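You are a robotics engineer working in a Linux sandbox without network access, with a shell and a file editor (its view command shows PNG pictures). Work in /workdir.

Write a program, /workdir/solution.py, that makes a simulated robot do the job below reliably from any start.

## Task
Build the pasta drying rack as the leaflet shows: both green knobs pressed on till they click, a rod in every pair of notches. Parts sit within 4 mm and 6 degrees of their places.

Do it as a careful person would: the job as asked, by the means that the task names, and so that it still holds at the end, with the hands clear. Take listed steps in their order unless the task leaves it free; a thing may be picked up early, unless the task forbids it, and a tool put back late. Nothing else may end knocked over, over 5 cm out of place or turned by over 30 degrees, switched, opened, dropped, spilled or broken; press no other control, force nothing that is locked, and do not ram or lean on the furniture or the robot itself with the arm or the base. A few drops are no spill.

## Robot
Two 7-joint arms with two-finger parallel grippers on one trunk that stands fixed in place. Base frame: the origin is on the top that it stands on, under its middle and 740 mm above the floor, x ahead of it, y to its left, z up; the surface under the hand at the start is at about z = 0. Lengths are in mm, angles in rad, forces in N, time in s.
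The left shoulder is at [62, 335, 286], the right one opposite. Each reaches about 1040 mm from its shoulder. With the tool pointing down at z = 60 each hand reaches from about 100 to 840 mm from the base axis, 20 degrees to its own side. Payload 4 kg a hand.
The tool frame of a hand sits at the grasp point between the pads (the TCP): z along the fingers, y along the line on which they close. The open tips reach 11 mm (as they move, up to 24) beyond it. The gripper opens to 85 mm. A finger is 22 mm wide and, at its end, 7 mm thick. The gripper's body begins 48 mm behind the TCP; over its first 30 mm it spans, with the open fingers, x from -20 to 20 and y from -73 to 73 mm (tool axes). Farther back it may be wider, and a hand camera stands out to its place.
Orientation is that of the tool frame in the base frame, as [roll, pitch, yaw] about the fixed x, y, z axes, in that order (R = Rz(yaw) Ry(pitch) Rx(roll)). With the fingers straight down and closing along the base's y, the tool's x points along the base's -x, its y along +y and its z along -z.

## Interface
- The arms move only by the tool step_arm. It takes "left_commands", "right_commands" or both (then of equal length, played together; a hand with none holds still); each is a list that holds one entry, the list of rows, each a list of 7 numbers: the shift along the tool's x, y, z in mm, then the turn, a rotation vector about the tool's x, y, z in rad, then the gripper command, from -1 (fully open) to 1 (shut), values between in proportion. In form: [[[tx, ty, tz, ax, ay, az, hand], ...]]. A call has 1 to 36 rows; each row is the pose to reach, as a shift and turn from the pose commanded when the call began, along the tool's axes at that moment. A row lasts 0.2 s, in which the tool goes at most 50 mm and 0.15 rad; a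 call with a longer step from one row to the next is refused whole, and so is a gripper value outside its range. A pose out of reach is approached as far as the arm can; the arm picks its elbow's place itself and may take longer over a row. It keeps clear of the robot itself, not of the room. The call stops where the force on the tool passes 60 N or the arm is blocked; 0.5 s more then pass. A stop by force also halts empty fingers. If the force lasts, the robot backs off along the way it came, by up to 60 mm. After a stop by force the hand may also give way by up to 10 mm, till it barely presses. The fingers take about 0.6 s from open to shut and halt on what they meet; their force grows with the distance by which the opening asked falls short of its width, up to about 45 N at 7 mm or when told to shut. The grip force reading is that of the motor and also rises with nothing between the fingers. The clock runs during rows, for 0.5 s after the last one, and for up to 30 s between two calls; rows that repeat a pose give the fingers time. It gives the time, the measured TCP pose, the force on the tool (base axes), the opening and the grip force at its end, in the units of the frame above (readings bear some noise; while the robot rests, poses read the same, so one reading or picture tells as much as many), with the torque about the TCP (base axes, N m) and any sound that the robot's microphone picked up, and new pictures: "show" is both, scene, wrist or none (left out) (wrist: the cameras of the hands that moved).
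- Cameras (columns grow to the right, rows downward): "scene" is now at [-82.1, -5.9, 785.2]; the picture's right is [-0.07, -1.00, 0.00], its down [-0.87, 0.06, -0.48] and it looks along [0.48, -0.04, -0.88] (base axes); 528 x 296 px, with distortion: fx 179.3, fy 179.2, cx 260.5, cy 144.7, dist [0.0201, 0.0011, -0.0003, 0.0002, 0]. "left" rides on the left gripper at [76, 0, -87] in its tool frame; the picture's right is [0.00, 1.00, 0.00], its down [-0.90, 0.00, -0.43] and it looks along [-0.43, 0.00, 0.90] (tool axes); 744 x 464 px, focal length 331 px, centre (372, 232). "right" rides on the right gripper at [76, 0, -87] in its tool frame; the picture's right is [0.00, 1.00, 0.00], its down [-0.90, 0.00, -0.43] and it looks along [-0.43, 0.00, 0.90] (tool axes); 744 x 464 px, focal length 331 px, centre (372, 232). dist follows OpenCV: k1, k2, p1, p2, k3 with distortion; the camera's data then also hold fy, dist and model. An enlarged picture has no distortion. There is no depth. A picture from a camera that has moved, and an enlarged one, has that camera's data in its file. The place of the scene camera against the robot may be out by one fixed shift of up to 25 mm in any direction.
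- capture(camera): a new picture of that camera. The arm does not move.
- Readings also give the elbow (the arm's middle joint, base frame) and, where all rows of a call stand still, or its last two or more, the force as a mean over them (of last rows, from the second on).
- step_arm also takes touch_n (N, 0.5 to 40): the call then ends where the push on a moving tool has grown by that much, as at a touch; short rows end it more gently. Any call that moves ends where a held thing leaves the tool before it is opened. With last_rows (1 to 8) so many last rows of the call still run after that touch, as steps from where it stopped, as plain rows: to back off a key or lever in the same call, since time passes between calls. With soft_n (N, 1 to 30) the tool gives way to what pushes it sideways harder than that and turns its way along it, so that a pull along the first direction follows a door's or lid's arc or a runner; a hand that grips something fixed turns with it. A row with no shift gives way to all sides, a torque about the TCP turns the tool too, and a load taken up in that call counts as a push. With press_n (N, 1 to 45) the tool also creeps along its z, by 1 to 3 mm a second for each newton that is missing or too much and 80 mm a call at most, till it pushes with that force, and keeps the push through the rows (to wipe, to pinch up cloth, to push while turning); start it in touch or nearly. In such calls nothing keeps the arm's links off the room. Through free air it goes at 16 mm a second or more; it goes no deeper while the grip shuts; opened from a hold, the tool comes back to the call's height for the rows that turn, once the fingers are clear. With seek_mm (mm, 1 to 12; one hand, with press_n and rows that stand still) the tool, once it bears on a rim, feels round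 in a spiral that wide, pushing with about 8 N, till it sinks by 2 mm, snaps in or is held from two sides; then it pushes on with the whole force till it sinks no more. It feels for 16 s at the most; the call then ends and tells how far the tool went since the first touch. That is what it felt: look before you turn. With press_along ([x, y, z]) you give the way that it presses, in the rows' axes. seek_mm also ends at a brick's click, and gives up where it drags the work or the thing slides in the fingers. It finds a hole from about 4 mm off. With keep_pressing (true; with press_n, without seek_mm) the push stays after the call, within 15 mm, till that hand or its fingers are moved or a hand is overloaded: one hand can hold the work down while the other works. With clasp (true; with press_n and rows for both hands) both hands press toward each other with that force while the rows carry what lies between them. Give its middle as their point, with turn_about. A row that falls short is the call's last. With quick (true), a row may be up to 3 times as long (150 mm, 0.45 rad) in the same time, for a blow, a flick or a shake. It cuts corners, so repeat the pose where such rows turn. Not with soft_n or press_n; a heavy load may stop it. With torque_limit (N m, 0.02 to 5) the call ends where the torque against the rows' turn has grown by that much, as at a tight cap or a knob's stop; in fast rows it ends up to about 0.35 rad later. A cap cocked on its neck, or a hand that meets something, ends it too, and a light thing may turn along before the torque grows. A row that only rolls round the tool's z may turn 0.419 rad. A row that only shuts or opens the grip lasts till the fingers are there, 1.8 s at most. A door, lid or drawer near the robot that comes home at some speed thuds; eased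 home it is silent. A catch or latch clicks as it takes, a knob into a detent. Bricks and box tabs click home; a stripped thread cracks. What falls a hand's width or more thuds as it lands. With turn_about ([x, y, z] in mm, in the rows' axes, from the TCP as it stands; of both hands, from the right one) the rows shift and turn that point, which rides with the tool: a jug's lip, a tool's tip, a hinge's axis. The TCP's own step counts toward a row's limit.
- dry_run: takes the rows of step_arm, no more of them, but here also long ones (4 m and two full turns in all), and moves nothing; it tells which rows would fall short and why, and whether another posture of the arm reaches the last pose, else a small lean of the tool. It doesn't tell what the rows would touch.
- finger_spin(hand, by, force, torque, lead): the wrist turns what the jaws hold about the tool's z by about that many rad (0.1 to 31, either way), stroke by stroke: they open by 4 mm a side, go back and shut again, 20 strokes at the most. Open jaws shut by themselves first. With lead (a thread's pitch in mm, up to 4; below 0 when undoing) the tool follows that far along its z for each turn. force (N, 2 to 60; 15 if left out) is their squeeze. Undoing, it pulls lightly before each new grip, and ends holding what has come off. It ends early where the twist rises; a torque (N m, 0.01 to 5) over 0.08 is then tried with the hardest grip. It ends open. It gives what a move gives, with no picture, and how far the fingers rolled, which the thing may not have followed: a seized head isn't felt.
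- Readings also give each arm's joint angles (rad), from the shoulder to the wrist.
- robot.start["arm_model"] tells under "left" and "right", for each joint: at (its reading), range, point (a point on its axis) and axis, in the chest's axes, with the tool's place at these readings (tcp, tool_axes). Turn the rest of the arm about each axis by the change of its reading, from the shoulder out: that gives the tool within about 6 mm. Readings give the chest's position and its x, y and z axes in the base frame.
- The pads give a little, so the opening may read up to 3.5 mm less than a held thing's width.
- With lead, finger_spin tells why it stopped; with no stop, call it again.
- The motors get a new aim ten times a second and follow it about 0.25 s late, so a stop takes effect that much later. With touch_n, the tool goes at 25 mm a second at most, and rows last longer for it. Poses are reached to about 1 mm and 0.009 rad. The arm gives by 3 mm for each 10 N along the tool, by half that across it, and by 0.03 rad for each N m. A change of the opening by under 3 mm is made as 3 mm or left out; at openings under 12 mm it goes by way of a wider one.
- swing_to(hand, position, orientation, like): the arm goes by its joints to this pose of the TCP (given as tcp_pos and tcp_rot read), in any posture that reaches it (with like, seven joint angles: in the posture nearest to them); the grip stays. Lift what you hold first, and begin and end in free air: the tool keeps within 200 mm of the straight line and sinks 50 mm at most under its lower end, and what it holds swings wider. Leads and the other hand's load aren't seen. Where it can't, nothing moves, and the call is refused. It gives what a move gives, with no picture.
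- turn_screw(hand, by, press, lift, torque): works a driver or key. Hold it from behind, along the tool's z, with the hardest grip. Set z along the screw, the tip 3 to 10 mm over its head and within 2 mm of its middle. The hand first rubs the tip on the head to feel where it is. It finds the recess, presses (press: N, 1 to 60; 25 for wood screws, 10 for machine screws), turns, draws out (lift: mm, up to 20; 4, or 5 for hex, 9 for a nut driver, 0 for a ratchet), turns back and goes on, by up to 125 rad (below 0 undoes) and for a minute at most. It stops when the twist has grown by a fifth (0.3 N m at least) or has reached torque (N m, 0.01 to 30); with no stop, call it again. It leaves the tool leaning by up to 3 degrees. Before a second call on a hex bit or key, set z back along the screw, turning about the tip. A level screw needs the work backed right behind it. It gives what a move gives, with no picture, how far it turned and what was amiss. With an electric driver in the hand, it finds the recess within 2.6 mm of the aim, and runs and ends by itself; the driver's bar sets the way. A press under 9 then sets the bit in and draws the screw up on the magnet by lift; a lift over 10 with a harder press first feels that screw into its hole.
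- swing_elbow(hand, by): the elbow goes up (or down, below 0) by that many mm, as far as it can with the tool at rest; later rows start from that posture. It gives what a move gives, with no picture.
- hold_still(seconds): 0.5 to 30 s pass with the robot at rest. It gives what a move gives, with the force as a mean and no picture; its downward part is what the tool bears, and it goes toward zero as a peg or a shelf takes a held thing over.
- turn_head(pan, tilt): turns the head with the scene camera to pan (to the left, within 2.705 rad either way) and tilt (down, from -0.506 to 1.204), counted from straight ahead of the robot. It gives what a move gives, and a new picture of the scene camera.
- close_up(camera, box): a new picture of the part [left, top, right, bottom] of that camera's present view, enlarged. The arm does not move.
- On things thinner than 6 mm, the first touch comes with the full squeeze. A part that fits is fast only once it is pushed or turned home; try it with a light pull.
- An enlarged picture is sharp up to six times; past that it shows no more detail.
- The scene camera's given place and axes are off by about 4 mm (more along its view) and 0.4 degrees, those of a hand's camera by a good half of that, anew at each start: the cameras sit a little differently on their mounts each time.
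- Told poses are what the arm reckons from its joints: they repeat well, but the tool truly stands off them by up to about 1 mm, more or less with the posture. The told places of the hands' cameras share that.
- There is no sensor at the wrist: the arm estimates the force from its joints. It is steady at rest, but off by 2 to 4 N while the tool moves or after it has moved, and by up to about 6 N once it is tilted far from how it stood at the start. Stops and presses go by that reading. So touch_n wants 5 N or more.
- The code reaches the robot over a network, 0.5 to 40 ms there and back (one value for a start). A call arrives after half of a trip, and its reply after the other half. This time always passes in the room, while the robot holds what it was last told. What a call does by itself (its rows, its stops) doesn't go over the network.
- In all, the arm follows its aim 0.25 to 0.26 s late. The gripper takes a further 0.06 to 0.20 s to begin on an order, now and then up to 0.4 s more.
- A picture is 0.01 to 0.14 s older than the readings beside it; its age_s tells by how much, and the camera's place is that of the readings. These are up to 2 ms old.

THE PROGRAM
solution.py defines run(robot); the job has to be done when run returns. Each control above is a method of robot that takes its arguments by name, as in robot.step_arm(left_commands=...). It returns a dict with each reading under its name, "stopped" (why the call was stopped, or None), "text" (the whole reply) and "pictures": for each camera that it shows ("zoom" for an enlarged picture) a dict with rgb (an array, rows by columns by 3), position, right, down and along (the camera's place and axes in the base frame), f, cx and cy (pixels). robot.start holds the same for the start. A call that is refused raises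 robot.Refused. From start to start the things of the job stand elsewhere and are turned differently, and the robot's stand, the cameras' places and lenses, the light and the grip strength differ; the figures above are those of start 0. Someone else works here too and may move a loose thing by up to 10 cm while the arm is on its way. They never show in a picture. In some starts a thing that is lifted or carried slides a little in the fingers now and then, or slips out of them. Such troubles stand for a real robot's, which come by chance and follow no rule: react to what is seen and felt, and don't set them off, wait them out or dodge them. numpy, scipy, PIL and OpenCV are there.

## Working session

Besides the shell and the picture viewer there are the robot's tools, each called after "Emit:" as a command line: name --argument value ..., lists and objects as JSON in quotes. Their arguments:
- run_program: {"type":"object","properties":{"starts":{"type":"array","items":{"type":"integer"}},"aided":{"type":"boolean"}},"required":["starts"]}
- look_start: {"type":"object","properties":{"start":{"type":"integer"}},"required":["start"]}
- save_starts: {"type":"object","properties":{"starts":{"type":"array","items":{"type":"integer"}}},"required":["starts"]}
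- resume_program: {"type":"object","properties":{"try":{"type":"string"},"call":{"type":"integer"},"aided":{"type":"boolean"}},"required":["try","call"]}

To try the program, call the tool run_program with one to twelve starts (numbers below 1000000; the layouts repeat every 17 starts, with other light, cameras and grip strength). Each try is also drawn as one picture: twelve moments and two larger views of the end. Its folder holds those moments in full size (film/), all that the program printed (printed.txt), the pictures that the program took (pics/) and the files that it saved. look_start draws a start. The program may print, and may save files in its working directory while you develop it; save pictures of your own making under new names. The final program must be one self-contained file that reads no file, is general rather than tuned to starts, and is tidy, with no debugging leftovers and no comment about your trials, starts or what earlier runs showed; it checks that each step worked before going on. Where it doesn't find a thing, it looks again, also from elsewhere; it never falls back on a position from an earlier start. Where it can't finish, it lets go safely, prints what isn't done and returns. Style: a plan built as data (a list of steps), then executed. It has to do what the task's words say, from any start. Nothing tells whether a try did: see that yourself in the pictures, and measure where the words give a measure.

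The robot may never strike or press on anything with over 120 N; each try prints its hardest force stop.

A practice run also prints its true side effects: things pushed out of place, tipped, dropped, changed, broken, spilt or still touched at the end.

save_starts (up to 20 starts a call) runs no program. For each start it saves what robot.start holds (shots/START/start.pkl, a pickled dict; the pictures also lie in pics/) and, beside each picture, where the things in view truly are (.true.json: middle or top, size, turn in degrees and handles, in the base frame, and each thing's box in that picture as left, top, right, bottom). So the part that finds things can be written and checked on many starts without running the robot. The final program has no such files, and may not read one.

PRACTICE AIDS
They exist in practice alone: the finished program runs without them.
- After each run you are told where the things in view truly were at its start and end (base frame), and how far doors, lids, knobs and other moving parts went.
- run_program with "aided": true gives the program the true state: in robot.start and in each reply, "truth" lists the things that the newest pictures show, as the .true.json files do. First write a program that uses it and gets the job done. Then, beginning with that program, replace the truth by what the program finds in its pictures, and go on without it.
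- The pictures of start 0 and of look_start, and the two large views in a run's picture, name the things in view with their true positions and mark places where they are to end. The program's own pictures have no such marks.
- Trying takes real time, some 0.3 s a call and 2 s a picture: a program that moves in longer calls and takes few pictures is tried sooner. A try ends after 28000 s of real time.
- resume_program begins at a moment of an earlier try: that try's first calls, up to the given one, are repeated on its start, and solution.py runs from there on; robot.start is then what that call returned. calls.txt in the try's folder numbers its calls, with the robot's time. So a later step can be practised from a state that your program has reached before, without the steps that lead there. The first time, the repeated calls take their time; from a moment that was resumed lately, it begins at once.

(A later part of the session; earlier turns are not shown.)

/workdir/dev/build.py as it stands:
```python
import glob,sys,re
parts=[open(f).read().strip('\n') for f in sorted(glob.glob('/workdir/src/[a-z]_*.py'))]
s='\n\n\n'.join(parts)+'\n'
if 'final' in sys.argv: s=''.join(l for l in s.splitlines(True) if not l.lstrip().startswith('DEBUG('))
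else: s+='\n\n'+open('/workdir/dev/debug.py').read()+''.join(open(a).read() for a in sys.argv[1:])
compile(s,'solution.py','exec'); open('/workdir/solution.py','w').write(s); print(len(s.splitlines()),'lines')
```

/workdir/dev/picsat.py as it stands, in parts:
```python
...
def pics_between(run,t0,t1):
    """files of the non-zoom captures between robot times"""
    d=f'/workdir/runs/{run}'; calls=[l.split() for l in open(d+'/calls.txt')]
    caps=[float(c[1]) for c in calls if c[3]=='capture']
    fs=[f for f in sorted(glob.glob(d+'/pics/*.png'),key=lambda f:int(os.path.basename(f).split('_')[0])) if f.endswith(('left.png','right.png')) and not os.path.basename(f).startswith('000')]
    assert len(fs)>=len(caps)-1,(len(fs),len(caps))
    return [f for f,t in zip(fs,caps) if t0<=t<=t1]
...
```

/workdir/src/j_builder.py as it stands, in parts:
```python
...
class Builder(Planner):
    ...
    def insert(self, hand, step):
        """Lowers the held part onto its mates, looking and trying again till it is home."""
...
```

Emit:
run_program --starts '[111,112,113,114,115,116,117,118,119,120,121,122]'

```text
start 111: the program ran to its end; ended at 804 s after 571 calls; force stops 0; side effects: none; picture: runs/031_start111/film.png
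truly, at the start (base frame, mm): marble rack base middle [290.0, 1.0, 26.0], turned -175.0 degrees; rack post middle [455.0, 425.0, 133.0], turned -90.0 degrees; notched arm middle [193.0, 216.0, 20.0], turned 22.0 degrees; rack post middle [455.0, 350.0, 133.0], turned -90.0 degrees; notched arm middle [300.0, 330.0, 21.0], turned 0.0 degrees; tie bar middle [367.0, 371.0, 14.0], turned -98.0 degrees; drying rod middle [177.0, -266.0, 26.0], turned -176.0 degrees; drying rod middle [217.0, -263.0, 26.0], turned -176.0 degrees; drying rod middle [257.0, -260.0, 26.0], turned -176.0 degrees; drying rod middle [297.0, -257.0, 26.0], turned -176.0 degrees; drying rod middle [337.0, -254.0, 26.0], turned -176.0 degrees; drying rod middle [377.0, -251.0, 26.0], turned -176.0 degrees; green knob middle [424.0, 232.0, 21.0], turned -174.0 degrees; green knob middle [530.0, 346.0, 13.0], turned -54.0 degrees; drying rack leaflet middle [622.0, 14.0, 133.0], turned -92.0 degrees; rod board middle [301.0, -257.0, 13.0], turned -86.0 degrees
truly, at the end (base frame, mm): marble rack base middle [290.0, 1.0, 26.0], turned -175.0 degrees; rack post middle [394.0, 10.0, 147.0], turned -175.0 degrees; notched arm middle [185.0, -9.0, 235.0], turned 5.0 degrees; rack post middle [185.0, -9.0, 147.0], turned -175.0 degrees; notched arm middle [395.0, 11.0, 235.0], turned 5.0 degrees; tie bar middle [290.0, 0.0, 254.0], turned 5.0 degrees; drying rod middle [280.0, 111.0, 244.0], turned 95.0 degrees; drying rod middle [287.0, 41.0, 244.0], turned 95.0 degrees; drying rod middle [293.0, -39.0, 244.0], turned 95.0 degrees; drying rod middle [282.0, 75.0, 244.0], turned 95.0 degrees; drying rod middle [300.0, -109.0, 244.0], turned 95.0 degrees; drying rod middle [297.0, -74.0, 244.0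], turned -85.0 degrees; green knob middle [185.0, -9.0, 274.0], turned -131.0 degrees; green knob middle [394.0, 10.0, 274.0], turned -161.0 degrees
The rack is built.

start 112: the program ran to its end; ended at 1307 s after 862 calls; force stops 0; side effects: none; picture: runs/031_start112/film.png
truly, at the start (base frame, mm): marble rack base middle [269.0, -74.0, 26.0], turned 179.0 degrees; rack post middle [405.0, 326.0, 133.0], turned -92.0 degrees; notched arm middle [159.0, 324.0, 21.0], turned 170.0 degrees; rack post middle [403.0, 251.0, 133.0], turned -92.0 degrees; notched arm middle [247.0, 237.0, 21.0], turned -2.0 degrees; tie bar middle [304.0, 235.0, 14.0], turned -92.0 degrees; drying rod middle [176.0, -369.0, 26.0], turned 174.0 degrees; drying rod middle [216.0, -374.0, 26.0], turned 174.0 degrees; drying rod middle [256.0, -378.0, 26.0], turned 174.0 degrees; drying rod middle [296.0, -383.0, 26.0], turned 174.0 degrees; drying rod middle [335.0, -387.0, 26.0], turned 174.0 degrees; drying rod middle [375.0, -392.0, 26.0], turned 174.0 degrees; green knob middle [455.0, 92.0, 12.0], turned -127.0 degrees; green knob middle [331.0, 35.0, 13.0], turned -92.0 degrees; fresh pasta sheet middle [555.0, -440.0, 28.0], its own corners [[489.0, -344.0, 26.0], [490.0, -535.0, 27.0], [619.0, -531.0, 27.0], [619.0, -347.0, 27.0]], 100% lying open; pasta board middle [555.0, -440.0, 14.0], turned -90.0 degrees
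truly, at the end (base frame, mm): marble rack base middle [269.0, -74.0, 26.0], turned 179.0 degrees; rack post middle [164.0, -72.0, 147.0], turned 179.0 degrees; notched arm middle [164.0, -71.0, 235.0], turned 179.0 degrees; rack post middle [374.0, -75.0, 147.0], turned -91.0 degrees; notched arm middle [374.0, -75.0, 235.0], turned -1.0 degrees; tie bar middle [269.0, -73.0, 254.0], turned -1.0 degrees; drying rod middle [266.0, -183.0, 244.0], turned 89.0 degrees; drying rod middle [271.0, 37.0, 244.0], turned -91.0 degrees; drying rod middle [270.0, 2.0, 244.0], turned -91.0 degrees; drying rod middle [268.0, -148.0, 244.0], turned 89.0 degrees; drying rod middle [268.0, -113.0, 244.0], turned -91.0 degrees; drying rod middle [269.0, -33.0, 244.0], turned -91.0 degrees; green knob middle [164.0, -72.0, 274.0], turned 153.0 degrees; green knob middle [374.0, -75.0, 274.0], turned -50.0 degrees
Setback: the part has slipped.
Setback: the part has slipped.
The rack is built.

start 113: the program ran to its end; ended at 1212 s after 812 calls; force stops 0; side effects: none; picture: runs/031_start113/film.png
truly, at the start (base frame, mm): marble rack base middle [305.0, -83.0, 26.0], turned -79.0 degrees; rack post middle [451.0, 328.0, 133.0], turned -92.0 degrees; notched arm middle [180.0, 353.0, 13.0], turned -8.0 degrees; rack post middle [448.0, 254.0, 133.0], turned -92.0 degrees; notched arm middle [292.0, 239.0, 21.0], turned -2.0 degrees; tie bar middle [350.0, 237.0, 14.0], turned -92.0 degrees; drying rod middle [198.0, -405.0, 26.0], turned 180.0 degrees; drying rod middle [238.0, -405.0, 26.0], turned 180.0 degrees; drying rod middle [278.0, -405.0, 26.0], turned 180.0 degrees; drying rod middle [318.0, -406.0, 26.0], turned 180.0 degrees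; drying rod middle [358.0, -406.0, 26.0], turned 180.0 degrees; drying rod middle [398.0, -406.0, 26.0], turned 180.0 degrees; green knob middle [385.0, 134.0, 21.0], turned -81.0 degrees; green knob middle [474.0, -2.0, 13.0], turned -78.0 degrees; drying rack leaflet middle [631.0, -70.0, 133.0], turned -90.0 degrees; rod board middle [322.0, -406.0, 13.0], turned -90.0 degrees
truly, at the end (base frame, mm): marble rack base middle [305.0, -83.0, 26.0], turned -79.0 degrees; rack post middle [284.0, 20.0, 147.0], turned -169.0 degrees; notched arm middle [284.0, 20.0, 235.0], turned -79.0 degrees; rack post middle [325.0, -186.0, 147.0], turned -168.0 degrees; notched arm middle [326.0, -186.0, 235.0], turned -78.0 degrees; tie bar middle [305.0, -83.0, 254.0], turned -79.0 degrees; drying rod middle [197.0, -104.0, 244.0], turned 12.0 degrees; drying rod middle [413.0, -61.0, 244.0], turned -168.0 degrees; drying rod middle [231.0, -97.0, 244.0], turned -169.0 degrees; drying rod middle [378.0, -68.0, 244.0], turned -168.0 degrees; drying rod middle [265.0, -91.0, 244.0], turned -169.0 degrees; drying rod middle [344.0, -75.0, 244.0], turned -169.0 degrees; green knob middle [284.0, 20.0, 274.0], turned -168.0 degrees; green knob middle [325.0, -186.0, 274.0], turned 168.0 degrees
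Setback: the part has slipped.
Setback: no rod is seen that can be taken to its seat.
The rack is built.

start 114: the program ran to its end; ended at 799 s after 568 calls; force stops 0; side effects: none; picture: runs/031_start114/film.png
truly, at the start (base frame, mm): marble rack base middle [323.0, -30.0, 26.0], turned -168.0 degrees; rack post middle [456.0, 455.0, 133.0], turned -87.0 degrees; notched arm middle [222.0, 319.0, 21.0], turned -164.0 degrees; rack post middle [460.0, 380.0, 133.0], turned -87.0 degrees; notched arm middle [307.0, 351.0, 21.0], turned 3.0 degrees; tie bar middle [364.0, 354.0, 14.0], turned -87.0 degrees; drying rod middle [199.0, -338.0, 26.0], turned -170.0 degrees; drying rod middle [238.0, -331.0, 26.0], turned -170.0 degrees; drying rod middle [278.0, -324.0, 26.0], turned -170.0 degrees; drying rod middle [317.0, -317.0, 26.0], turned -170.0 degrees; drying rod middle [356.0, -310.0, 26.0], turned -170.0 degrees; drying rod middle [396.0, -302.0, 26.0], turned -170.0 degrees; green knob middle [362.0, 132.0, 13.0], turned 18.0 degrees; green knob middle [419.0, 357.0, 21.0], turned 169.0 degrees; drying rack leaflet middle [630.0, 20.0, 133.0], turned -90.0 degrees; rod board middle [321.0, -316.0, 13.0], turned -80.0 degrees
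truly, at the end (base frame, mm): marble rack base middle [323.0, -30.0, 26.0], turned -168.0 degrees; rack post middle [425.0, -8.0, 147.0], turned -78.0 degrees; notched arm middle [219.0, -52.0, 235.0], turned -168.0 degrees; rack post middle [220.0, -52.0, 147.0], turned -168.0 degrees; notched arm middle [425.0, -8.0, 235.0], turned 12.0 degrees; tie bar middle [323.0, -30.0, 254.0], turned -168.0 degrees; drying rod middle [298.0, 77.0, 244.0], turned -78.0 degrees; drying rod middle [345.0, -137.0, 244.0], turned 102.0 degrees; drying rod middle [305.0, 44.0, 244.0], turned -78.0 degrees; drying rod middle [336.0, -103.0, 244.0], turned 102.0 degrees; drying rod middle [313.0, 10.0, 244.0], turned 102.0 degrees; drying rod middle [330.0, -69.0, 244.0], turned 102.0 degrees; green knob middle [425.0, -8.0, 274.0], turned 78.0 degrees; green knob middle [220.0, -52.0, 274.0], turned 159.0 degrees
The rack is built.

start 115: the program ran to its end; ended at 1109 s after 803 calls; force stops 0; side effects: none; picture: runs/031_start115/film.png
truly, at the start (base frame, mm): marble rack base middle [351.0, -40.0, 26.0], turned -90.0 degrees; rack post middle [455.0, 375.0, 133.0], turned -90.0 degrees; notched arm middle [120.0, 116.0, 13.0], turned 175.0 degrees; rack post middle [455.0, 300.0, 133.0], turned -90.0 degrees; notched arm middle [304.0, 249.0, 21.0], turned 178.0 degrees; tie bar middle [383.0, 277.0, 14.0], turned -78.0 degrees; drying rod middle [182.0, -380.0, 26.0], turned 177.0 degrees; drying rod middle [222.0, -382.0, 26.0], turned 177.0 degrees; drying rod middle [262.0, -384.0, 26.0], turned 177.0 degrees; drying rod middle [302.0, -386.0, 26.0], turned 177.0 degrees; drying rod middle [342.0, -388.0, 26.0], turned 177.0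 degrees; drying rod middle [382.0, -390.0, 26.0], turned 177.0 degrees; green knob middle [499.0, 362.0, 21.0], turned -117.0 degrees; drying rack leaflet middle [623.0, -5.0, 133.0], turned -92.0 degrees; post board middle [350.0, 280.0, 13.0], turned -90.0 degrees; rod board middle [306.0, -386.0, 13.0], turned -93.0 degrees
truly, at the end (base frame, mm): marble rack base middle [351.0, -40.0, 26.0], turned -90.0 degrees; rack post middle [351.0, 65.0, 147.0], turned -90.0 degrees; notched arm middle [351.0, 65.0, 235.0], turned 90.0 degrees; rack post middle [350.0, -145.0, 147.0], turned -90.0 degrees; notched arm middle [351.0, -145.0, 235.0], turned 90.0 degrees; tie bar middle [351.0, -40.0, 254.0], turned -90.0 degrees; drying rod middle [241.0, -40.0, 244.0], turned 180.0 degrees; drying rod middle [461.0, -41.0, 244.0], turned 180.0 degrees; drying rod middle [276.0, -40.0, 244.0], turned 180.0 degrees; drying rod middle [426.0, -40.0, 244.0], turned 180.0 degrees; drying rod middle [311.0, -40.0, 244.0], turned 180.0 degrees; drying rod middle [391.0, -40.0, 244.0], turned 0.0 degrees; green knob middle [351.0, 65.0, 274.0], turned 95.0 degrees; green knob middle [350.0, -145.0, 274.0], turned 152.0 degrees
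The rack is built.

start 116: the program ran to its end; ended at 802 s after 576 calls; force stops 0; side effects: none; picture: runs/031_start116/film.png
truly, at the start (base frame, mm): marble rack base middle [316.0, -139.0, 26.0], turned 4.0 degrees; rack post middle [468.0, 334.0, 133.0], turned -93.0 degrees; notched arm middle [152.0, 137.0, 13.0], turned 10.0 degrees; rack post middle [464.0, 260.0, 133.0], turned -93.0 degrees; notched arm middle [308.0, 247.0, 21.0], turned -3.0 degrees; tie bar middle [366.0, 244.0, 14.0], turned -93.0 degrees; drying rod middle [211.0, -370.0, 26.0], turned 178.0 degrees; drying rod middle [251.0, -371.0, 26.0], turned 178.0 degrees; drying rod middle [291.0, -372.0, 26.0], turned 178.0 degrees; drying rod middle [331.0, -374.0, 26.0], turned 178.0 degrees; drying rod middle [371.0, -375.0, 26.0], turned 178.0 degrees; drying rod middle [411.0, -376.0, 26.0], turned 178.0 degrees; green knob middle [500.0, 121.0, 21.0], turned 30.0 degrees; green knob middle [240.0, 302.0, 21.0], turned 76.0 degrees; fresh pasta sheet middle [605.0, -440.0, 28.0], its own corners [[539.0, -344.0, 26.0], [540.0, -535.0, 27.0], [669.0, -531.0, 27.0], [669.0, -347.0, 27.0]], 100% lying open; pasta board middle [605.0, -440.0, 14.0], turned -90.0 degrees
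truly, at the end (base frame, mm): marble rack base middle [316.0, -139.0, 26.0], turned 4.0 degrees; rack post middle [421.0, -132.0, 147.0], turned -86.0 degrees; notched arm middle [421.0, -132.0, 235.0], turned 4.0 degrees; rack post middle [211.0, -146.0, 147.0], turned -176.0 degrees; notched arm middle [212.0, -146.0, 235.0], turned 4.0 degrees; tie bar middle [316.0, -139.0, 254.0], turned 4.0 degrees; drying rod middle [308.0, -29.0, 244.0], turned -86.0 degrees; drying rod middle [324.0, -249.0, 244.0], turned 94.0 degrees; drying rod middle [311.0, -65.0, 244.0], turned 94.0 degrees; drying rod middle [322.0, -214.0, 244.0], turned -86.0 degrees; drying rod middle [313.0, -99.0, 244.0], turned -86.0 degrees; drying rod middle [318.0, -179.0, 244.0], turned -86.0 degrees; green knob middle [211.0, -146.0, 274.0], turned 8.0 degrees; green knob middle [421.0, -132.0, 274.0], turned 4.0 degrees
The rack is built.

start 117: the program ran to its end; ended at 867 s after 629 calls; force stops 0; side effects: none; picture: runs/031_start117/film.png
truly, at the start (base frame, mm): marble rack base middle [322.0, 5.0, 26.0], turned 31.0 degrees; rack post middle [443.0, 424.0, 133.0], turned -88.0 degrees; notched arm middle [223.0, 373.0, 21.0], turned 180.0 degrees; rack post middle [445.0, 349.0, 133.0], turned -88.0 degrees; notched arm middle [310.0, 374.0, 21.0], turned 17.0 degrees; tie bar middle [383.0, 312.0, 14.0], turned -88.0 degrees; drying rod middle [192.0, -374.0, 26.0], turned -167.0 degrees; drying rod middle [231.0, -365.0, 26.0], turned -167.0 degrees; drying rod middle [270.0, -355.0, 26.0], turned -167.0 degrees; drying rod middle [309.0, -346.0, 26.0], turned -167.0 degrees; drying rod middle [348.0, -337.0, 26.0], turned -167.0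 degrees; drying rod middle [387.0, -327.0, 26.0], turned -167.0 degrees; green knob middle [319.0, 214.0, 21.0], turned -1.0 degrees; drying rack leaflet middle [623.0, 20.0, 133.0], turned -89.0 degrees; fresh pasta sheet middle [605.0, -340.0, 28.0], its own corners [[539.0, -244.0, 26.0], [539.0, -435.0, 27.0], [669.0, -431.0, 27.0], [669.0, -247.0, 27.0]], 100% lying open; pasta board middle [605.0, -340.0, 14.0], turned -90.0 degrees
truly, at the end (base frame, mm): marble rack base middle [322.0, 5.0, 26.0], turned 31.0 degrees; rack post middle [412.0, 60.0, 147.0], turned -149.0 degrees; notched arm middle [232.0, -49.0, 235.0], turned -148.0 degrees; rack post middle [232.0, -49.0, 147.0], turned -149.0 degrees; notched arm middle [411.0, 60.0, 235.0], turned 31.0 degrees; tie bar middle [321.0, 5.0, 254.0], turned -149.0 degrees; drying rod middle [265.0, 100.0, 244.0], turned -59.0 degrees; drying rod middle [380.0, -88.0, 244.0], turned 121.0 degrees; drying rod middle [283.0, 69.0, 244.0], turned 121.0 degrees; drying rod middle [361.0, -58.0, 244.0], turned -59.0 degrees; drying rod middle [301.0, 40.0, 244.0], turned -58.0 degrees; drying rod middle [343.0, -29.0, 244.0], turned 121.0 degrees; green knob middle [232.0, -49.0, 274.0], turned 2.0 degrees; green knob middle [412.0, 60.0, 274.0], turned -104.0 degrees
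The rack is built.

start 118: the program ran to its end; ended at 1313 s after 872 calls; force stops 0; side effects: none; picture: runs/031_start118/film.png
truly, at the start (base frame, mm): marble rack base middle [294.0, 246.0, 26.0], turned -175.0 degrees; rack post middle [446.0, 601.0, 133.0], turned -85.0 degrees; notched arm middle [194.0, 503.0, 21.0], turned 36.0 degrees; rack post middle [453.0, 526.0, 133.0], turned -85.0 degrees; notched arm middle [301.0, 492.0, 21.0], turned 5.0 degrees; tie bar middle [358.0, 497.0, 14.0], turned -85.0 degrees; drying rod middle [195.0, -48.0, 26.0], turned 180.0 degrees; drying rod middle [235.0, -48.0, 26.0], turned 180.0 degrees; drying rod middle [275.0, -48.0, 26.0], turned 180.0 degrees; drying rod middle [315.0, -49.0, 26.0], turned 180.0 degrees; drying rod middle [355.0, -49.0, 26.0], turned 180.0 degrees; drying rod middle [395.0, -49.0, 26.0], turned 180.0 degrees; green knob middle [473.0, 301.0, 13.0], turned 125.0 degrees; green knob middle [419.0, 367.0, 21.0], turned 97.0 degrees; rod board middle [319.0, -49.0, 13.0], turned -90.0 degrees; post board middle [351.0, 496.0, 13.0], turned -85.0 degrees
truly, at the end (base frame, mm): marble rack base middle [294.0, 246.0, 26.0], turned -175.0 degrees; rack post middle [399.0, 255.0, 147.0], turned 5.0 degrees; notched arm middle [399.0, 255.0, 235.0], turned 5.0 degrees; rack post middle [189.0, 236.0, 147.0], turned -85.0 degrees; notched arm middle [189.0, 237.0, 235.0], turned 5.0 degrees; tie bar middle [294.0, 246.0, 254.0], turned 5.0 degrees; drying rod middle [283.0, 355.0, 244.0], turned -85.0 degrees; drying rod middle [286.0, 320.0, 244.0], turned -85.0 degrees; drying rod middle [303.0, 136.0, 244.0], turned 95.0 degrees; drying rod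 middle [288.0, 285.0, 244.0], turned -85.0 degrees; drying rod middle [299.0, 170.0, 244.0], turned -85.0 degrees; drying rod middle [296.0, 206.0, 244.0], turned 95.0 degrees; green knob middle [189.0, 236.0, 274.0], turned 100.0 degrees; green knob middle [399.0, 255.0, 274.0], turned -154.0 degrees
Setback: the part has slipped.
Setback: no knob is seen that can be taken to its seat.
Setback: swing_to was refused.
Setback: the part has slipped.
The rack is built.

start 119: the program ran to its end; ended at 945 s after 661 calls; force stops 0; side effects: none; picture: runs/031_start119/film.png
truly, at the start (base frame, mm): marble rack base middle [307.0, -72.0, 26.0], turned -85.0 degrees; rack post middle [436.0, 384.0, 133.0], turned -85.0 degrees; notched arm middle [204.0, 275.0, 21.0], turned -154.0 degrees; rack post middle [443.0, 310.0, 133.0], turned -85.0 degrees; notched arm middle [290.0, 276.0, 21.0], turned 5.0 degrees; tie bar middle [347.0, 281.0, 14.0], turned -85.0 degrees; drying rod middle [235.0, -394.0, 26.0], turned 180.0 degrees; drying rod middle [275.0, -394.0, 26.0], turned 180.0 degrees; drying rod middle [315.0, -394.0, 26.0], turned 180.0 degrees; drying rod middle [355.0, -394.0, 26.0], turned 180.0 degrees; drying rod middle [395.0, -394.0, 26.0], turned 180.0 degrees; drying rod middle [435.0, -394.0, 26.0], turned 180.0 degrees; green knob middle [467.0, 38.0, 13.0], turned 34.0 degrees; green knob middle [498.0, 186.0, 21.0], turned 74.0 degrees; drying rack leaflet middle [631.0, -83.0, 133.0], turned -90.0 degrees; rod board middle [359.0, -394.0, 13.0], turned -90.0 degrees
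truly, at the end (base frame, mm): marble rack base middle [307.0, -72.0, 26.0], turned -85.0 degrees; rack post middle [297.0, 33.0, 147.0], turned -175.0 degrees; notched arm middle [297.0, 33.0, 235.0], turned 95.0 degrees; rack post middle [315.0, -176.0, 147.0], turned -85.0 degrees; notched arm middle [315.0, -176.0, 235.0], turned -85.0 degrees; tie bar middle [306.0, -72.0, 254.0], turned -85.0 degrees; drying rod middle [196.0, -81.0, 244.0], turned -175.0 degrees; drying rod middle [416.0, -62.0, 244.0], turned -175.0 degrees; drying rod middle [231.0, -78.0, 244.0], turned -175.0 degrees; drying rod middle [346.0, -68.0, 244.0], turned 5.0 degrees; drying rod middle [381.0, -64.0, 244.0], turned 5.0 degrees; drying rod middle [266.0, -74.0, 244.0], turned -175.0 degrees; green knob middle [297.0, 33.0, 274.0], turned 9.0 degrees; green knob middle [315.0, -176.0, 274.0], turned 74.0 degrees
Setback: the arm wasn't caught.
The rack is built.

start 120: the program ran to its end; ended at 762 s after 558 calls; force stops 0; side effects: none; picture: runs/031_start120/film.png
truly, at the start (base frame, mm): marble rack base middle [345.0, -185.0, 26.0], turned -141.0 degrees; rack post middle [467.0, 224.0, 133.0], turned -89.0 degrees; notched arm middle [248.0, 127.0, 21.0], turned 1.0 degrees; rack post middle [468.0, 149.0, 133.0], turned -89.0 degrees; notched arm middle [313.0, 128.0, 21.0], turned 1.0 degrees; tie bar middle [370.0, 129.0, 14.0], turned -89.0 degrees; drying rod middle [183.0, -491.0, 26.0], turned 163.0 degrees; drying rod middle [221.0, -503.0, 26.0], turned 163.0 degrees; drying rod middle [259.0, -515.0, 26.0], turned 163.0 degrees; drying rod middle [298.0, -526.0, 26.0], turned 163.0 degrees; drying rod middle [336.0,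 -538.0, 26.0], turned 163.0 degrees; drying rod middle [374.0, -550.0, 26.0], turned 163.0 degrees; green knob middle [122.0, 36.0, 13.0], turned 58.0 degrees; green knob middle [410.0, 13.0, 21.0], turned 5.0 degrees; fresh pasta sheet middle [605.0, -540.0, 28.0], its own corners [[539.0, -445.0, 26.0], [539.0, -635.0, 27.0], [669.0, -632.0, 27.0], [669.0, -448.0, 27.0]], 100% lying open; drying rack leaflet middle [630.0, -180.0, 133.0], turned -90.0 degrees
truly, at the end (base frame, mm): marble rack base middle [345.0, -185.0, 26.0], turned -141.0 degrees; rack post middle [427.0, -118.0, 147.0], turned -141.0 degrees; notched arm middle [427.0, -118.0, 235.0], turned 39.0 degrees; rack post middle [264.0, -251.0, 147.0], turned -141.0 degrees; notched arm middle [264.0, -251.0, 235.0], turned 39.0 degrees; tie bar middle [345.0, -185.0, 254.0], turned 39.0 degrees; drying rod middle [276.0, -99.0, 244.0], turned -51.0 degrees; drying rod middle [414.0, -271.0, 244.0], turned 129.0 degrees; drying rod middle [298.0, -127.0, 244.0], turned -51.0 degrees; drying rod middle [393.0, -243.0, 244.0], turned -51.0 degrees; drying rod middle [371.0, -216.0, 244.0], turned -51.0 degrees; drying rod middle [320.0, -154.0, 244.0], turned -51.0 degrees; green knob middle [264.0, -251.0, 274.0], turned 29.0 degrees; green knob middle [427.0, -118.0, 274.0], turned -36.0 degrees
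The rack is built.

start 121: the program ran to its end; ended at 791 s after 609 calls; force stops 0; side effects: none; picture: runs/031_start121/film.png
truly, at the start (base frame, mm): marble rack base middle [323.0, 21.0, 26.0], turned -83.0 degrees; rack post middle [448.0, 432.0, 133.0], turned -90.0 degrees; notched arm middle [228.0, 338.0, 21.0], turned 0.0 degrees; rack post middle [448.0, 357.0, 133.0], turned -90.0 degrees; notched arm middle [293.0, 338.0, 21.0], turned 0.0 degrees; tie bar middle [389.0, 374.0, 14.0], turned -98.0 degrees; drying rod middle [169.0, -297.0, 26.0], turned 175.0 degrees; drying rod middle [208.0, -301.0, 26.0], turned 175.0 degrees; drying rod middle [248.0, -305.0, 26.0], turned 175.0 degrees; drying rod middle [288.0, -308.0, 26.0], turned 175.0 degrees; drying rod middle [328.0, -312.0, 26.0], turned 175.0 degrees; drying rod middle [368.0, -315.0, 26.0], turned 175.0 degrees; green knob middle [442.0, -86.0, 13.0], turned -157.0 degrees; green knob middle [489.0, 284.0, 21.0], turned 164.0 degrees; drying rack leaflet middle [630.0, 20.0, 133.0], turned -90.0 degrees; fresh pasta sheet middle [605.0, -340.0, 28.0], its own corners [[539.0, -244.0, 26.0], [539.0, -435.0, 27.0], [669.0, -431.0, 27.0], [669.0, -247.0, 27.0]], 100% lying open
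truly, at the end (base frame, mm): marble rack base middle [323.0, 21.0, 26.0], turned -83.0 degrees; rack post middle [311.0, 125.0, 147.0], turned -173.0 degrees; notched arm middle [337.0, -84.0, 235.0], turned -83.0 degrees; rack post middle [337.0, -83.0, 147.0], turned -83.0 degrees; notched arm middle [311.0, 124.0, 235.0], turned -83.0 degrees; tie bar middle [324.0, 21.0, 254.0], turned -83.0 degrees; drying rod middle [215.0, 7.0, 244.0], turned -173.0 degrees; drying rod middle [433.0, 34.0, 244.0], turned -173.0 degrees; drying rod middle [250.0, 11.0, 244.0], turned 7.0 degrees; drying rod middle [284.0, 16.0, 244.0], turned 7.0 degrees; drying rod middle [398.0, 30.0, 244.0], turned -173.0 degrees; drying rod middle [364.0, 25.0, 244.0], turned -173.0 degrees; green knob middle [311.0, 125.0, 274.0], turned 172.0 degrees; green knob middle [337.0, -83.0, 274.0], turned 131.0 degrees
The rack is built.

start 122: the program ran to its end; ended at 2235 s after 1145 calls; force stops 0; side effects: dr knob0 on the floor; picture: runs/031_start122/film.png
truly, at the start (base frame, mm): marble rack base middle [347.0, 40.0, 26.0], turned -158.0 degrees; rack post middle [465.0, 486.0, 133.0], turned -90.0 degrees; notched arm middle [204.0, 473.0, 20.0], turned -30.0 degrees; rack post middle [465.0, 411.0, 133.0], turned -90.0 degrees; notched arm middle [310.0, 392.0, 21.0], turned 0.0 degrees; tie bar middle [367.0, 391.0, 14.0], turned -90.0 degrees; drying rod middle [182.0, -306.0, 26.0], turned -165.0 degrees; drying rod middle [220.0, -295.0, 26.0], turned -165.0 degrees; drying rod middle [259.0, -285.0, 26.0], turned -165.0 degrees; drying rod middle [298.0, -275.0, 26.0], turned -165.0 degrees; drying rod middle [336.0, -265.0, 26.0],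 turned -165.0 degrees; drying rod middle [375.0, -255.0, 26.0], turned -165.0 degrees; green knob middle [331.0, 214.0, 13.0], turned 172.0 degrees; green knob middle [257.0, 211.0, 13.0], turned 85.0 degrees; post board middle [360.0, 391.0, 13.0], turned -90.0 degrees; drying rack leaflet middle [630.0, 70.0, 133.0], turned -90.0 degrees
truly, at the end (base frame, mm): marble rack base middle [347.0, 40.0, 26.0], turned -158.0 degrees; rack post middle [444.0, 80.0, 147.0], turned -158.0 degrees; notched arm middle [445.0, 80.0, 235.0], turned 22.0 degrees; rack post middle [250.0, 1.0, 147.0], turned -158.0 degrees; notched arm middle [251.0, 1.0, 235.0], turned 22.0 degrees; tie bar middle [348.0, 40.0, 254.0], turned -158.0 degrees; drying rod middle [182.0, -306.0, 26.0], turned -165.0 degrees; drying rod middle [220.0, -295.0, 26.0], turned -165.0 degrees; drying rod middle [259.0, -285.0, 26.0], turned -165.0 degrees; drying rod middle [298.0, -275.0, 26.0], turned -165.0 degrees; drying rod middle [336.0, -265.0, 26.0], turned -165.0 degrees; drying rod middle [375.0, -255.0, 26.0], turned -165.0 degrees; green knob middle [-779.0, 749.0, -727.0], turned 89.0 degrees; green knob middle [250.0, 1.0, 274.0], turned 173.0 degrees
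Setback: the part has slipped.
Setback: the part has slipped.
Setback: no knob is seen that can be taken to its seat.
Setback: no knob is seen that can be taken to its seat.
Setback: no knob is seen that can be taken to its seat.
Setback: no knob is seen that can be taken to its seat.
Setback: no knob is seen that can be taken to its seat.
Setback: no knob is seen that can be taken to its seat.
Setback: no knob is seen that can be taken to its seat.
Setback: no knob is seen that can be taken to its seat.
Setback: no knob is seen that can be taken to its seat.
Not done: knob 2, rod 1, rod 2, rod 3, rod 4, rod 5, rod 6.
```

View /workdir/runs/031_start122/film.png

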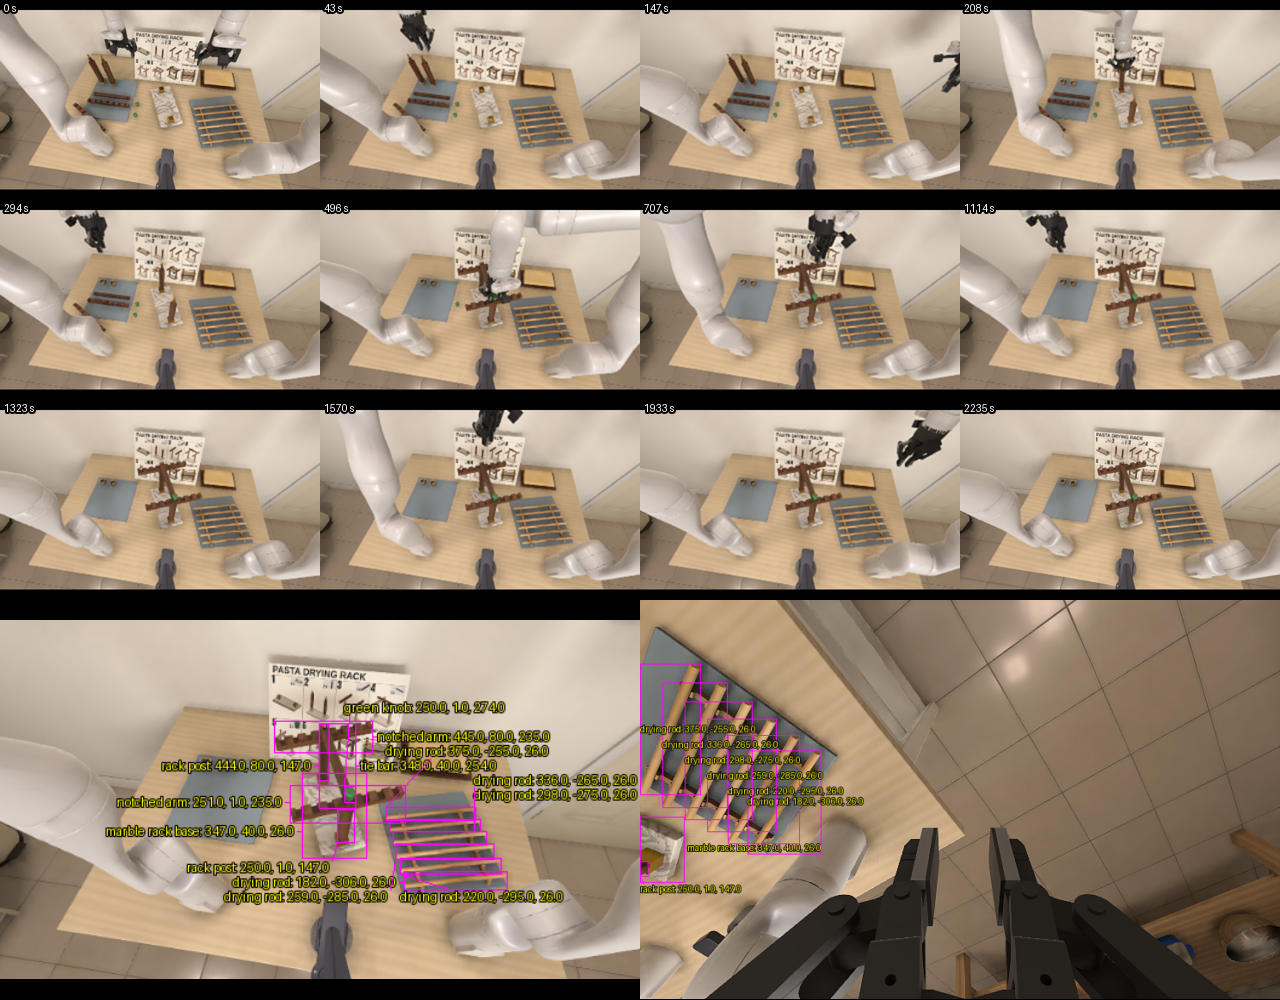

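```bash
cd /workdir && ls runs/031_start122 | head; cat runs/031_start122/printed.txt | head; grep -n -i "heard\|thud\|slip\|left the tool" runs/031_start122/calls.txt | cut -c1-260 | head -20; sed -n 1,5p runs/031_start122/calls.txt | cut -c1-300
```

```text
calls.txt
film
film.png
pics
printed.txt
solution.py
Setback: the part has slipped.
Setback: the part has slipped.
Setback: no knob is seen that can be taken to its seat.
Setback: no knob is seen that can be taken to its seat.
Setback: no knob is seen that can be taken to its seat.
Setback: no knob is seen that can be taken to its seat.
Setback: no knob is seen that can be taken to its seat.
Setback: no knob is seen that can be taken to its seat.
Setback: no knob is seen that can be taken to its seat.
Setback: no knob is seen that can be taken to its seat.
1 4.9 s step_arm
2 7.4 s step_arm
3 10.5 s step_arm
4 11.5 s hold_still
5 11.5 s capture
```

```bash
cd /workdir && awk '$2>480 && $2<720' runs/031_start122/calls.txt | tr '\n' ';' | sed 's/ s / /g; s/step_arm/st/g; s/hold_still/hs/g' | cut -c1-4000; echo; ls runs/031_start122/pics | wc -l; ls runs/031_start122/pics | sed -n 180,260p | tr '\n' ' '; cat runs/031_start122/pics/$(ls runs/031_start122/pics | grep json | sed -n 100p)
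```

```text
304 480.1 hs;305 480.1 capture;306 480.1 close_up;307 481.2 st;308 484.0 st;309 485.1 st;310 486.1 hs;311 486.1 capture;312 486.2 close_up;313 486.2 close_up;314 487.1 st;315 488.2 hs;316 488.2 capture;317 488.2 close_up;318 488.2 close_up;319 489.2 st;320 490.3 st;321 491.8 st;322 493.9 st;323 494.6 st;324 496.3 st;325 497.8 st;326 498.4 st;327 499.1 st;328 500.2 hs;329 500.2 capture;330 500.2 close_up;331 503.2 st;332 504.2 hs;333 504.2 capture;334 504.2 close_up;335 505.2 st;336 506.2 hs;337 506.2 capture;338 506.2 close_up;339 507.1 st;340 508.2 st;341 510.4 st;342 511.7 st;343 512.7 hs;344 512.7 capture;345 512.7 close_up;346 513.9 st;347 517.3 st;348 518.3 hs;349 519.3 hs;350 522.2 st;351 530.3 st;352 532.0 st;353 537.6 st;354 538.6 hs;355 538.6 capture;356 543.7 st;357 544.7 hs;358 544.7 capture;359 549.8 st;360 555.6 st;361 556.6 hs;362 556.6 capture;363 560.1 st;364 561.1 hs;365 561.1 capture;366 562.6 st;367 563.6 hs;368 563.6 capture;369 568.4 st;370 569.4 hs;371 569.4 capture;372 571.9 st;373 572.9 hs;374 572.9 capture;375 576.0 st;376 577.0 hs;377 577.0 capture;378 579.7 st;379 580.7 hs;380 580.7 capture;381 582.9 st;382 585.1 st;383 586.1 hs;384 586.1 capture;385 588.8 st;386 589.8 hs;387 589.8 capture;388 593.7 st;389 594.7 hs;390 594.7 capture;391 597.0 st;392 598.0 hs;393 598.0 capture;394 602.9 st;395 603.9 hs;396 604.0 capture;397 627.8 st;398 633.7 st;399 634.4 st;400 635.4 hs;401 635.4 capture;402 640.7 st;403 641.7 hs;404 641.7 capture;405 645.0 st;406 646.0 hs;407 646.0 capture;408 648.4 st;409 649.5 hs;410 649.5 capture;411 652.3 st;412 653.3 hs;413 653.3 capture;414 656.6 st;415 659.6 st;416 660.6 hs;417 660.6 capture;418 664.1 st;419 665.1 hs;420 665.1 capture;421 667.6 st;422 668.6 hs;423 668.6 capture;424 672.1 st;425 673.1 hs;426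 673.1 capture;427 678.1 st;428 679.1 hs;429 679.1 capture;430 706.7 hs;431 707.7 hs;432 712.2 st;433 713.2 hs;434 713.2 capture;435 718.3 st;436 719.3 hs;437 719.3 capture;

696
1192_left.png 1195_left.json 1195_left.png 1198_left.json 1198_left.png 119_left.json 119_left.png 1201_left.json 1201_left.png 126_left.json 126_left.png 130_left.json 130_left.png 131_zoom.json 131_zoom.png 132_zoom.json 132_zoom.png 135_left.json 135_left.png 136_zoom.json 136_zoom.png 137_zoom.json 137_zoom.png 146_left.json 146_left.png 150_left.json 150_left.png 154_left.json 154_left.png 160_left.json 160_left.png 168_left.json 168_left.png 172_left.json 172_left.png 178_right.json 178_right.png 181_right.json 181_right.png 184_right.json 184_right.png 187_right.json 187_right.png 191_right.json 191_right.png 194_right.json 194_right.png 197_right.json 197_right.png 201_left.json 201_left.png 205_left.json 205_left.png 208_left.json 208_left.png 211_left.json 211_left.png 214_left.json 214_left.png 218_left.json 218_left.png 221_left.json 221_left.png 227_left.json 227_left.png 233_left.json 233_left.png 234_zoom.json 234_zoom.png 235_zoom.json 235_zoom.png 238_left.json 238_left.png 239_zoom.json 239_zoom.png 240_zoom.json 240_zoom.png 248_left.json 248_left.png 253_left.json 253_left.png {"position": [375.9, 49.7, 360.0], "right": [-0.3745, 0.9273, -0.0008], "down": [0.8391, 0.3393, 0.4251], "along": [0.3944, 0.1585, -0.9052], "f": 1654.1, "cx": 382.5, "cy": 574.0, "age_s": 0.024}
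```

```bash
cd /workdir && cat dev/offlib.py; cat dev/drops.py; cat dev/resume.py
```

```text
# offline: survey -> things, cached
exec(open('/workdir/dev/lib.py').read())
def DEBUG(*a): pass
class Mock:
    Refused=RuntimeError
def builder_for(n,cache=True):
    d=glob.glob(f'/workdir/runs/01[567]_start{n}')[0]
    out,start=pickle.load(open(d+'/survey.pkl','rb'))
    r=Mock(); r.start=pickle.load(open(f'/workdir/shots/{n}/start.pkl','rb'))
    b=Builder(r)
    H={h.name:h for h in b.hands}
    for name,p,w,tb,q,oq in out: b.views.append(View(p,w,H[name].camera))
    f=f'/workdir/dev/cache_{n}.pkl'
    if cache and os.path.exists(f):
        things,cams=pickle.load(open(f,'rb'))
        b.things=[Thing(k,p) for k,p in things]; b.built={'base':[t for t in b.things if t.kind=='base'][0]}
        for h,c in zip(b.hands,cams): h.camera.correction=c
    else:
        assert b.find_base(); b.find_fixtures(); b.find_rack(); b.find_loose(False,0.55)
        pickle.dump(([(t.kind,t.pose) for t in b.things],[h.camera.correction for h in b.hands]),open(f,'wb'))
    return b
def why(b,hand,paths,opening,ignored):
    for p in paths:
        sp=carried(p,hand_spheres(opening)); r={t.kind+str(t.middle.round()):clearance(sp,[t]).round(1).tolist() for t in b.obstacles(*ignored) if clearance(sp,[t]).min()<14}
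        print('    room',r,'stands',clearance(sp,[],b.stands).min().round(),'low',lowest(sp).min().round(1),'slack',[hand.arm.solve(p,np.zeros(len(p)))[1].round(2).tolist()],b.postures(hand,p[None])[1])
def advance(b,k):
    for step in PLAN[:k]:
        t=min(b.loose(step.kind),key=lambda t:-t.pose[2,2]); t.pose=step.goal(b.built); b.built[step.name]=t
def from_state(run,name):
    s=pickle.load(open(f'/workdir/runs/{run}/{name}','rb')); n=int(run.split('start')[1])%17
    r=Mock(); r.start=pickle.load(open(f'/workdir/shots/{n}/start.pkl','rb')); r.start.update(s['readings'])
    b=Builder(r); b.things=[Thing(k,p) for k,p in s['things']]; b.built={k:b.things[i] for k,i in s['built'].items()}
    for h,(t,c) in zip(b.hands,s['cams']): h.camera.table,h.camera.correction=t,c
    for h,hs in zip(b.hands,s.get('hands',[])):
        h.opening=hs['opening']
        if hs['held'] is not None: h.held,h.grip,h.grasp=b.things[hs['held']],hs['grip'],Grasp(**hs['grasp']) if isinstance(hs['grasp'],dict) else None
    return b
def put(h,T,q):
    j,ok=h.arm.polish(T[None],np.array([q]),rounds=20); assert ok[0]
    h.readings[h.name+'_joint angles']=j[0].tolist(); h.readings[h.name+'_tcp_pos']=T[:3,3].tolist(); h.readings[h.name+'_tcp_rot']=Rotation.from_matrix(T[:3,:3]).as_euler('xyz').tolist(); h.aim=T
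def rpy(p,a): return pose(p,Rotation.from_euler('xyz',a,degrees=True).as_matrix())
def room_parts(b,hand,joints):
    other, things = b.other(hand), b.obstacles(hand.held)
    tools, points, _ = hand.arm.forward(joints)
    load, links = carried(tools, b.load(hand)), link_spheres(points)
    out={'stands':clearance(load,[],b.stands),'low':lowest(load)-8,'linkstand':clearance(links,[],np.r_[TRUNK,stand_spheres(other)])}
    for t in things:
        for nm,sp in (('load',load),('link',links)):
            c=clearance(sp,[t])
            if c.min()<30: out[nm+' '+t.kind+str(t.middle.round())]=c
    for k,v in out.items(): print('     ',k,v.round(0))
    print('      room',b.room(hand,joints).round(0))
def run_views(run,n0,n1,b):
    """non-zoom hand views between picture numbers"""
    d=f'/workdir/runs/{run}'; vs=[]
    for f in sorted(glob.glob(d+'/pics/*.json')):
        n,name=os.path.basename(f)[:-5].split('_')
        if name in HANDS and n0<=int(n)<=n1: vs.append(View(loadpic(f[:-5]+'.png'),24.5,b.hands[HANDS.index(name)].camera))
    return vs
from picsat import pics_between
def views_at(run,t0,t1,b):
    return [View(loadpic(f),24.5,b.hands[HANDS.index(f.split('_')[-1][:-4])].camera) for f in pics_between(run,t0,t1)]
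def set_bare(b): b.bare=cv2.erode(cv2.blur(Overview(b.views).slice("table", 0), (5, 5)), np.ones((25, 25)))
_bf=builder_for
def builder_for(n,cache=True):
    b=_bf(n,cache); set_bare(b); return b
def last_state(run,t):
    fs=sorted(glob.glob(f'/workdir/runs/{run}/state_*.pkl')); return [os.path.basename(f) for f in fs if int(f[-8:-4])<=t][-1]
def state(run,t):
    b=from_state(run,last_state(run,t))
    n=int(run.split('start')[1])%17; b.bare=_bf(n).views and None
    o=_bf(n); set_bare(o); b.bare=o.bare
    return b
def explain(b,thing,step=None):
    print('THING',thing.kind,show(thing.pose),'middle',thing.middle.round(1))
    H=HANDLING[thing.kind]
    for gi,g in enumerate(H.grasps+H.shifts):
        tools=[thing.pose@tw@g.tool for tw in H.symmetries]
        paths=np.array([way_in(t,thing.kind,a) for t in tools for a in (-50,50) if t[2,2]<-0.5 and abs(t[2,1])<0.55])
        if not len(paths): continue
        sp=carried(paths.reshape(-1,4,4),hand_spheres(g.opening))
        rooms={t.kind+str(t.middle.round().astype(int)):clearance(sp,[t]).reshape(len(paths),-1) for t in b.obstacles(thing)}
        rooms['stands']=clearance(sp,[],b.stands).reshape(len(paths),-1)
        rooms['floor']=lowest(sp).reshape(len(paths),-1)-min(thing.bottom,BOARD_TOP)-0.3
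        room=np.min([r.min(axis=1) for r in rooms.values()],axis=0); k=room.argmax()
        who=min(rooms,key=lambda n:rooms[n][k].min())
        reach=[float(b.postures(h,paths[room>0.5])[1].min().round(1)) if (room>0.5).any() else None for h in b.hands]
        fitc=[round(b.way_to_fit(h,step,thing,g,inverse(g.tool))[0],1) for h in b.hands] if step and g in H.grasps else ''
        print(f'  {gi:2d} {np.round(g.point,1)} d{g.depth:.1f} lean {g.lean:.2f} n {len(paths)} room {room[k]:.1f} {who} at {rooms[who][k].argmin()} reach {reach} fit {fitc}')


# practice only: opens the fingers on purpose while carrying
_D={'plan':None,'t0':None,'step':None}
_seize=Builder.seize; _carry=Builder.carry_out; _play=Hand.play; _insert=Builder.insert
def _carry_out(self,step):
    if _D['plan'] is None:
        seed=int(abs(sum(self.hands[0].readings['arm_model']['left']['at'])+sum(self.hands[1].readings['arm_model']['right']['at']))*1e4+self.hands[0].camera.table.sum()*1e5); r=np.random.default_rng(seed)
        names=[s.name for s in PLAN]
        _D['plan']={names[i]:r.uniform(0.5,_DROP[1]) for i in r.choice(_DROP[2],_DROP[0],replace=False)}
        _log('DROP plan',_D['plan'])
    _D['step']=step.name; _D['t0']=None
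    try: return _carry(self,step)
    finally: _D['t0']=None
def _insert2(self,hand,step):
    _D['t0']=_D['plan'].get(step.name)
    try: return _insert(self,hand,step)
    finally: _D['t0']=None
def _play2(self,rows,aim,**options):
    if self.held and _D['t0'] is not None and not options:
        if len(rows)*0.2>_D['t0']:
            k=int(_D['t0']/0.2); _D['t0']=None; del _D['plan'][_D['step']]
            rows=[list(r) for r in rows[:k+3]]; rows+=[list(rows[-1]) for _ in range(k+3-len(rows))]
            for r in rows[k:]: r[6]=1-2*(self.width+8)/85
            _play(self,rows,None); self.aim=self.pose; _log('DROPPED',_D['step'],_show(self.pose))
            _play(self,[self.row(self.aim)]*4,self.aim)
            return 'left the tool'
        _D['t0']-=len(rows)*0.2
    return _play(self,rows,aim,**options)
Builder.carry_out=_carry_out; Builder.insert=_insert2; Hand.play=_play2
_DROP=[3,4.5,list(range(13))]
_CUT[:]=[12,2600]
# resume.py RUN T : dev build that goes on from the state dumped at robot time T; prints the call number
import sys,glob,base64,subprocess,pickle
run,t=sys.argv[1],int(sys.argv[2])
raw=open(f'/workdir/runs/{run}/state_{t:04d}.pkl','rb').read(); st=pickle.loads(raw)
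calls=[l.split() for l in open(f'/workdir/runs/{run}/calls.txt')]
last=[c for c in calls if float(c[1])<=st['t']+0.06][-1]; print('call',last,'state time',st['t'])
tail=f'''

import base64
_ST=pickle.loads(base64.b64decode({base64.b64encode(raw)!r}))
class _Proxy:
    def __init__(s,r):
        s._r=r; s.start={{**_ST['readings'],**r.hold_still(seconds=0.5)}}
        s.start['pictures']={{n:r.capture(camera=n)['pictures'][n] for n in HANDS}}
    def __getattr__(s,k): return getattr(s._r,k)
_binit=Builder.__init__
def _binit2(b,robot):
    _binit(b,_Proxy(robot))
    b.things=[Thing(k,p) for k,p in _ST['things']]; b.built={{k:b.things[i] for k,i in _ST['built'].items()}}
    for h,(tb,c),hs in zip(b.hands,_ST['cams'],_ST['hands']):
        h.camera.table,h.camera.correction=tb,c; h.opening=hs['opening']
        if hs['held'] is not None: h.held,h.grip,h.grasp=b.things[hs['held']],hs['grip'],Grasp(**hs['grasp'])
    b.clicked={{k for k in b.built if k.startswith('knob')}}; b.has_lifted=True; b.back_off()
Builder.__init__=_binit2; Builder.tune_cameras=lambda s:None
_CUT[:]=[{sys.argv[3] if len(sys.argv)>3 else 6},9999]
'''
if len(sys.argv)>4: tail+=f'PLAN_DONE={sys.argv[4]!r}\n_carry0=Builder.carry_out\ndef _carry1(b,step):\n    if step.name==PLAN_DONE: raise _Cut\n    _carry0(b,step)\nBuilder.carry_out=_carry1\n'
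open('/tmp/resume_tail.py','w').write(tail)
subprocess.run(['python3','/workdir/dev/build.py','/tmp/resume_tail.py',*sys.argv[5:]])
```

```bash
cd /workdir && cat dev/picsat.py; python3 - <<'E'
import sys; sys.path.insert(0,'dev')
from picsat import pics_between
import glob,cv2,numpy as np,json,os
print(pics_between('031_start122',500,545))
print(pics_between('031_start122',130,300))
E
awk '$3=="hold_still"{ if(p=="hold_still") print } {p=$3}' runs/031_start122/calls.txt | head
```

```text
import sys,glob,os,json,cv2,numpy as np
def pics_between(run,t0,t1):
    """files of the non-zoom captures between robot times"""
    d=f'/workdir/runs/{run}'; calls=[l.split() for l in open(d+'/calls.txt')]
    caps=[float(c[1]) for c in calls if c[3]=='capture']
    fs=[f for f in sorted(glob.glob(d+'/pics/*.png'),key=lambda f:int(os.path.basename(f).split('_')[0])) if f.endswith(('left.png','right.png')) and not os.path.basename(f).startswith('000')]
    assert len(fs)>=len(caps)-1,(len(fs),len(caps))
    return [f for f,t in zip(fs,caps) if t0<=t<=t1]
if __name__=='__main__':
    fs=pics_between(sys.argv[1],float(sys.argv[2]),float(sys.argv[3])); print([os.path.basename(f) for f in fs])
    ims=[cv2.resize(cv2.imread(f),(496,309)) for f in fs][:16]; ims+=[ims[0]*0]*(-len(ims)%4)
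    cv2.imwrite('/tmp/m.png',np.vstack([np.hstack(ims[i:i+4]) for i in range(0,len(ims),4)]))
['/workdir/runs/031_start122/pics/363_right.png', '/workdir/runs/031_start122/pics/367_right.png', '/workdir/runs/031_start122/pics/371_right.png', '/workdir/runs/031_start122/pics/378_right.png', '/workdir/runs/031_start122/pics/390_left.png', '/workdir/runs/031_start122/pics/393_left.png']
['/workdir/runs/031_start122/pics/072_right.png', '/workdir/runs/031_start122/pics/075_right.png', '/workdir/runs/031_start122/pics/082_left.png', '/workdir/runs/031_start122/pics/085_left.png', '/workdir/runs/031_start122/pics/092_left.png', '/workdir/runs/031_start122/pics/096_left.png', '/workdir/runs/031_start122/pics/101_left.png', '/workdir/runs/031_start122/pics/112_left.png', '/workdir/runs/031_start122/pics/116_left.png', '/workdir/runs/031_start122/pics/119_left.png', '/workdir/runs/031_start122/pics/126_left.png', '/workdir/runs/031_start122/pics/130_left.png', '/workdir/runs/031_start122/pics/135_left.png', '/workdir/runs/031_start122/pics/146_left.png', '/workdir/runs/031_start122/pics/150_left.png', '/workdir/runs/031_start122/pics/154_left.png', '/workdir/runs/031_start122/pics/160_left.png', '/workdir/runs/031_start122/pics/168_left.png', '/workdir/runs/031_start122/pics/172_left.png', '/workdir/runs/031_start122/pics/178_right.png', '/workdir/runs/031_start122/pics/181_right.png', '/workdir/runs/031_start122/pics/184_right.png', '/workdir/runs/031_start122/pics/187_right.png', '/workdir/runs/031_start122/pics/191_right.png', '/workdir/runs/031_start122/pics/194_right.png', '/workdir/runs/031_start122/pics/197_right.png', '/workdir/runs/031_start122/pics/201_left.png', '/workdir/runs/031_start122/pics/205_left.png', '/workdir/runs/031_start122/pics/208_left.png']
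```

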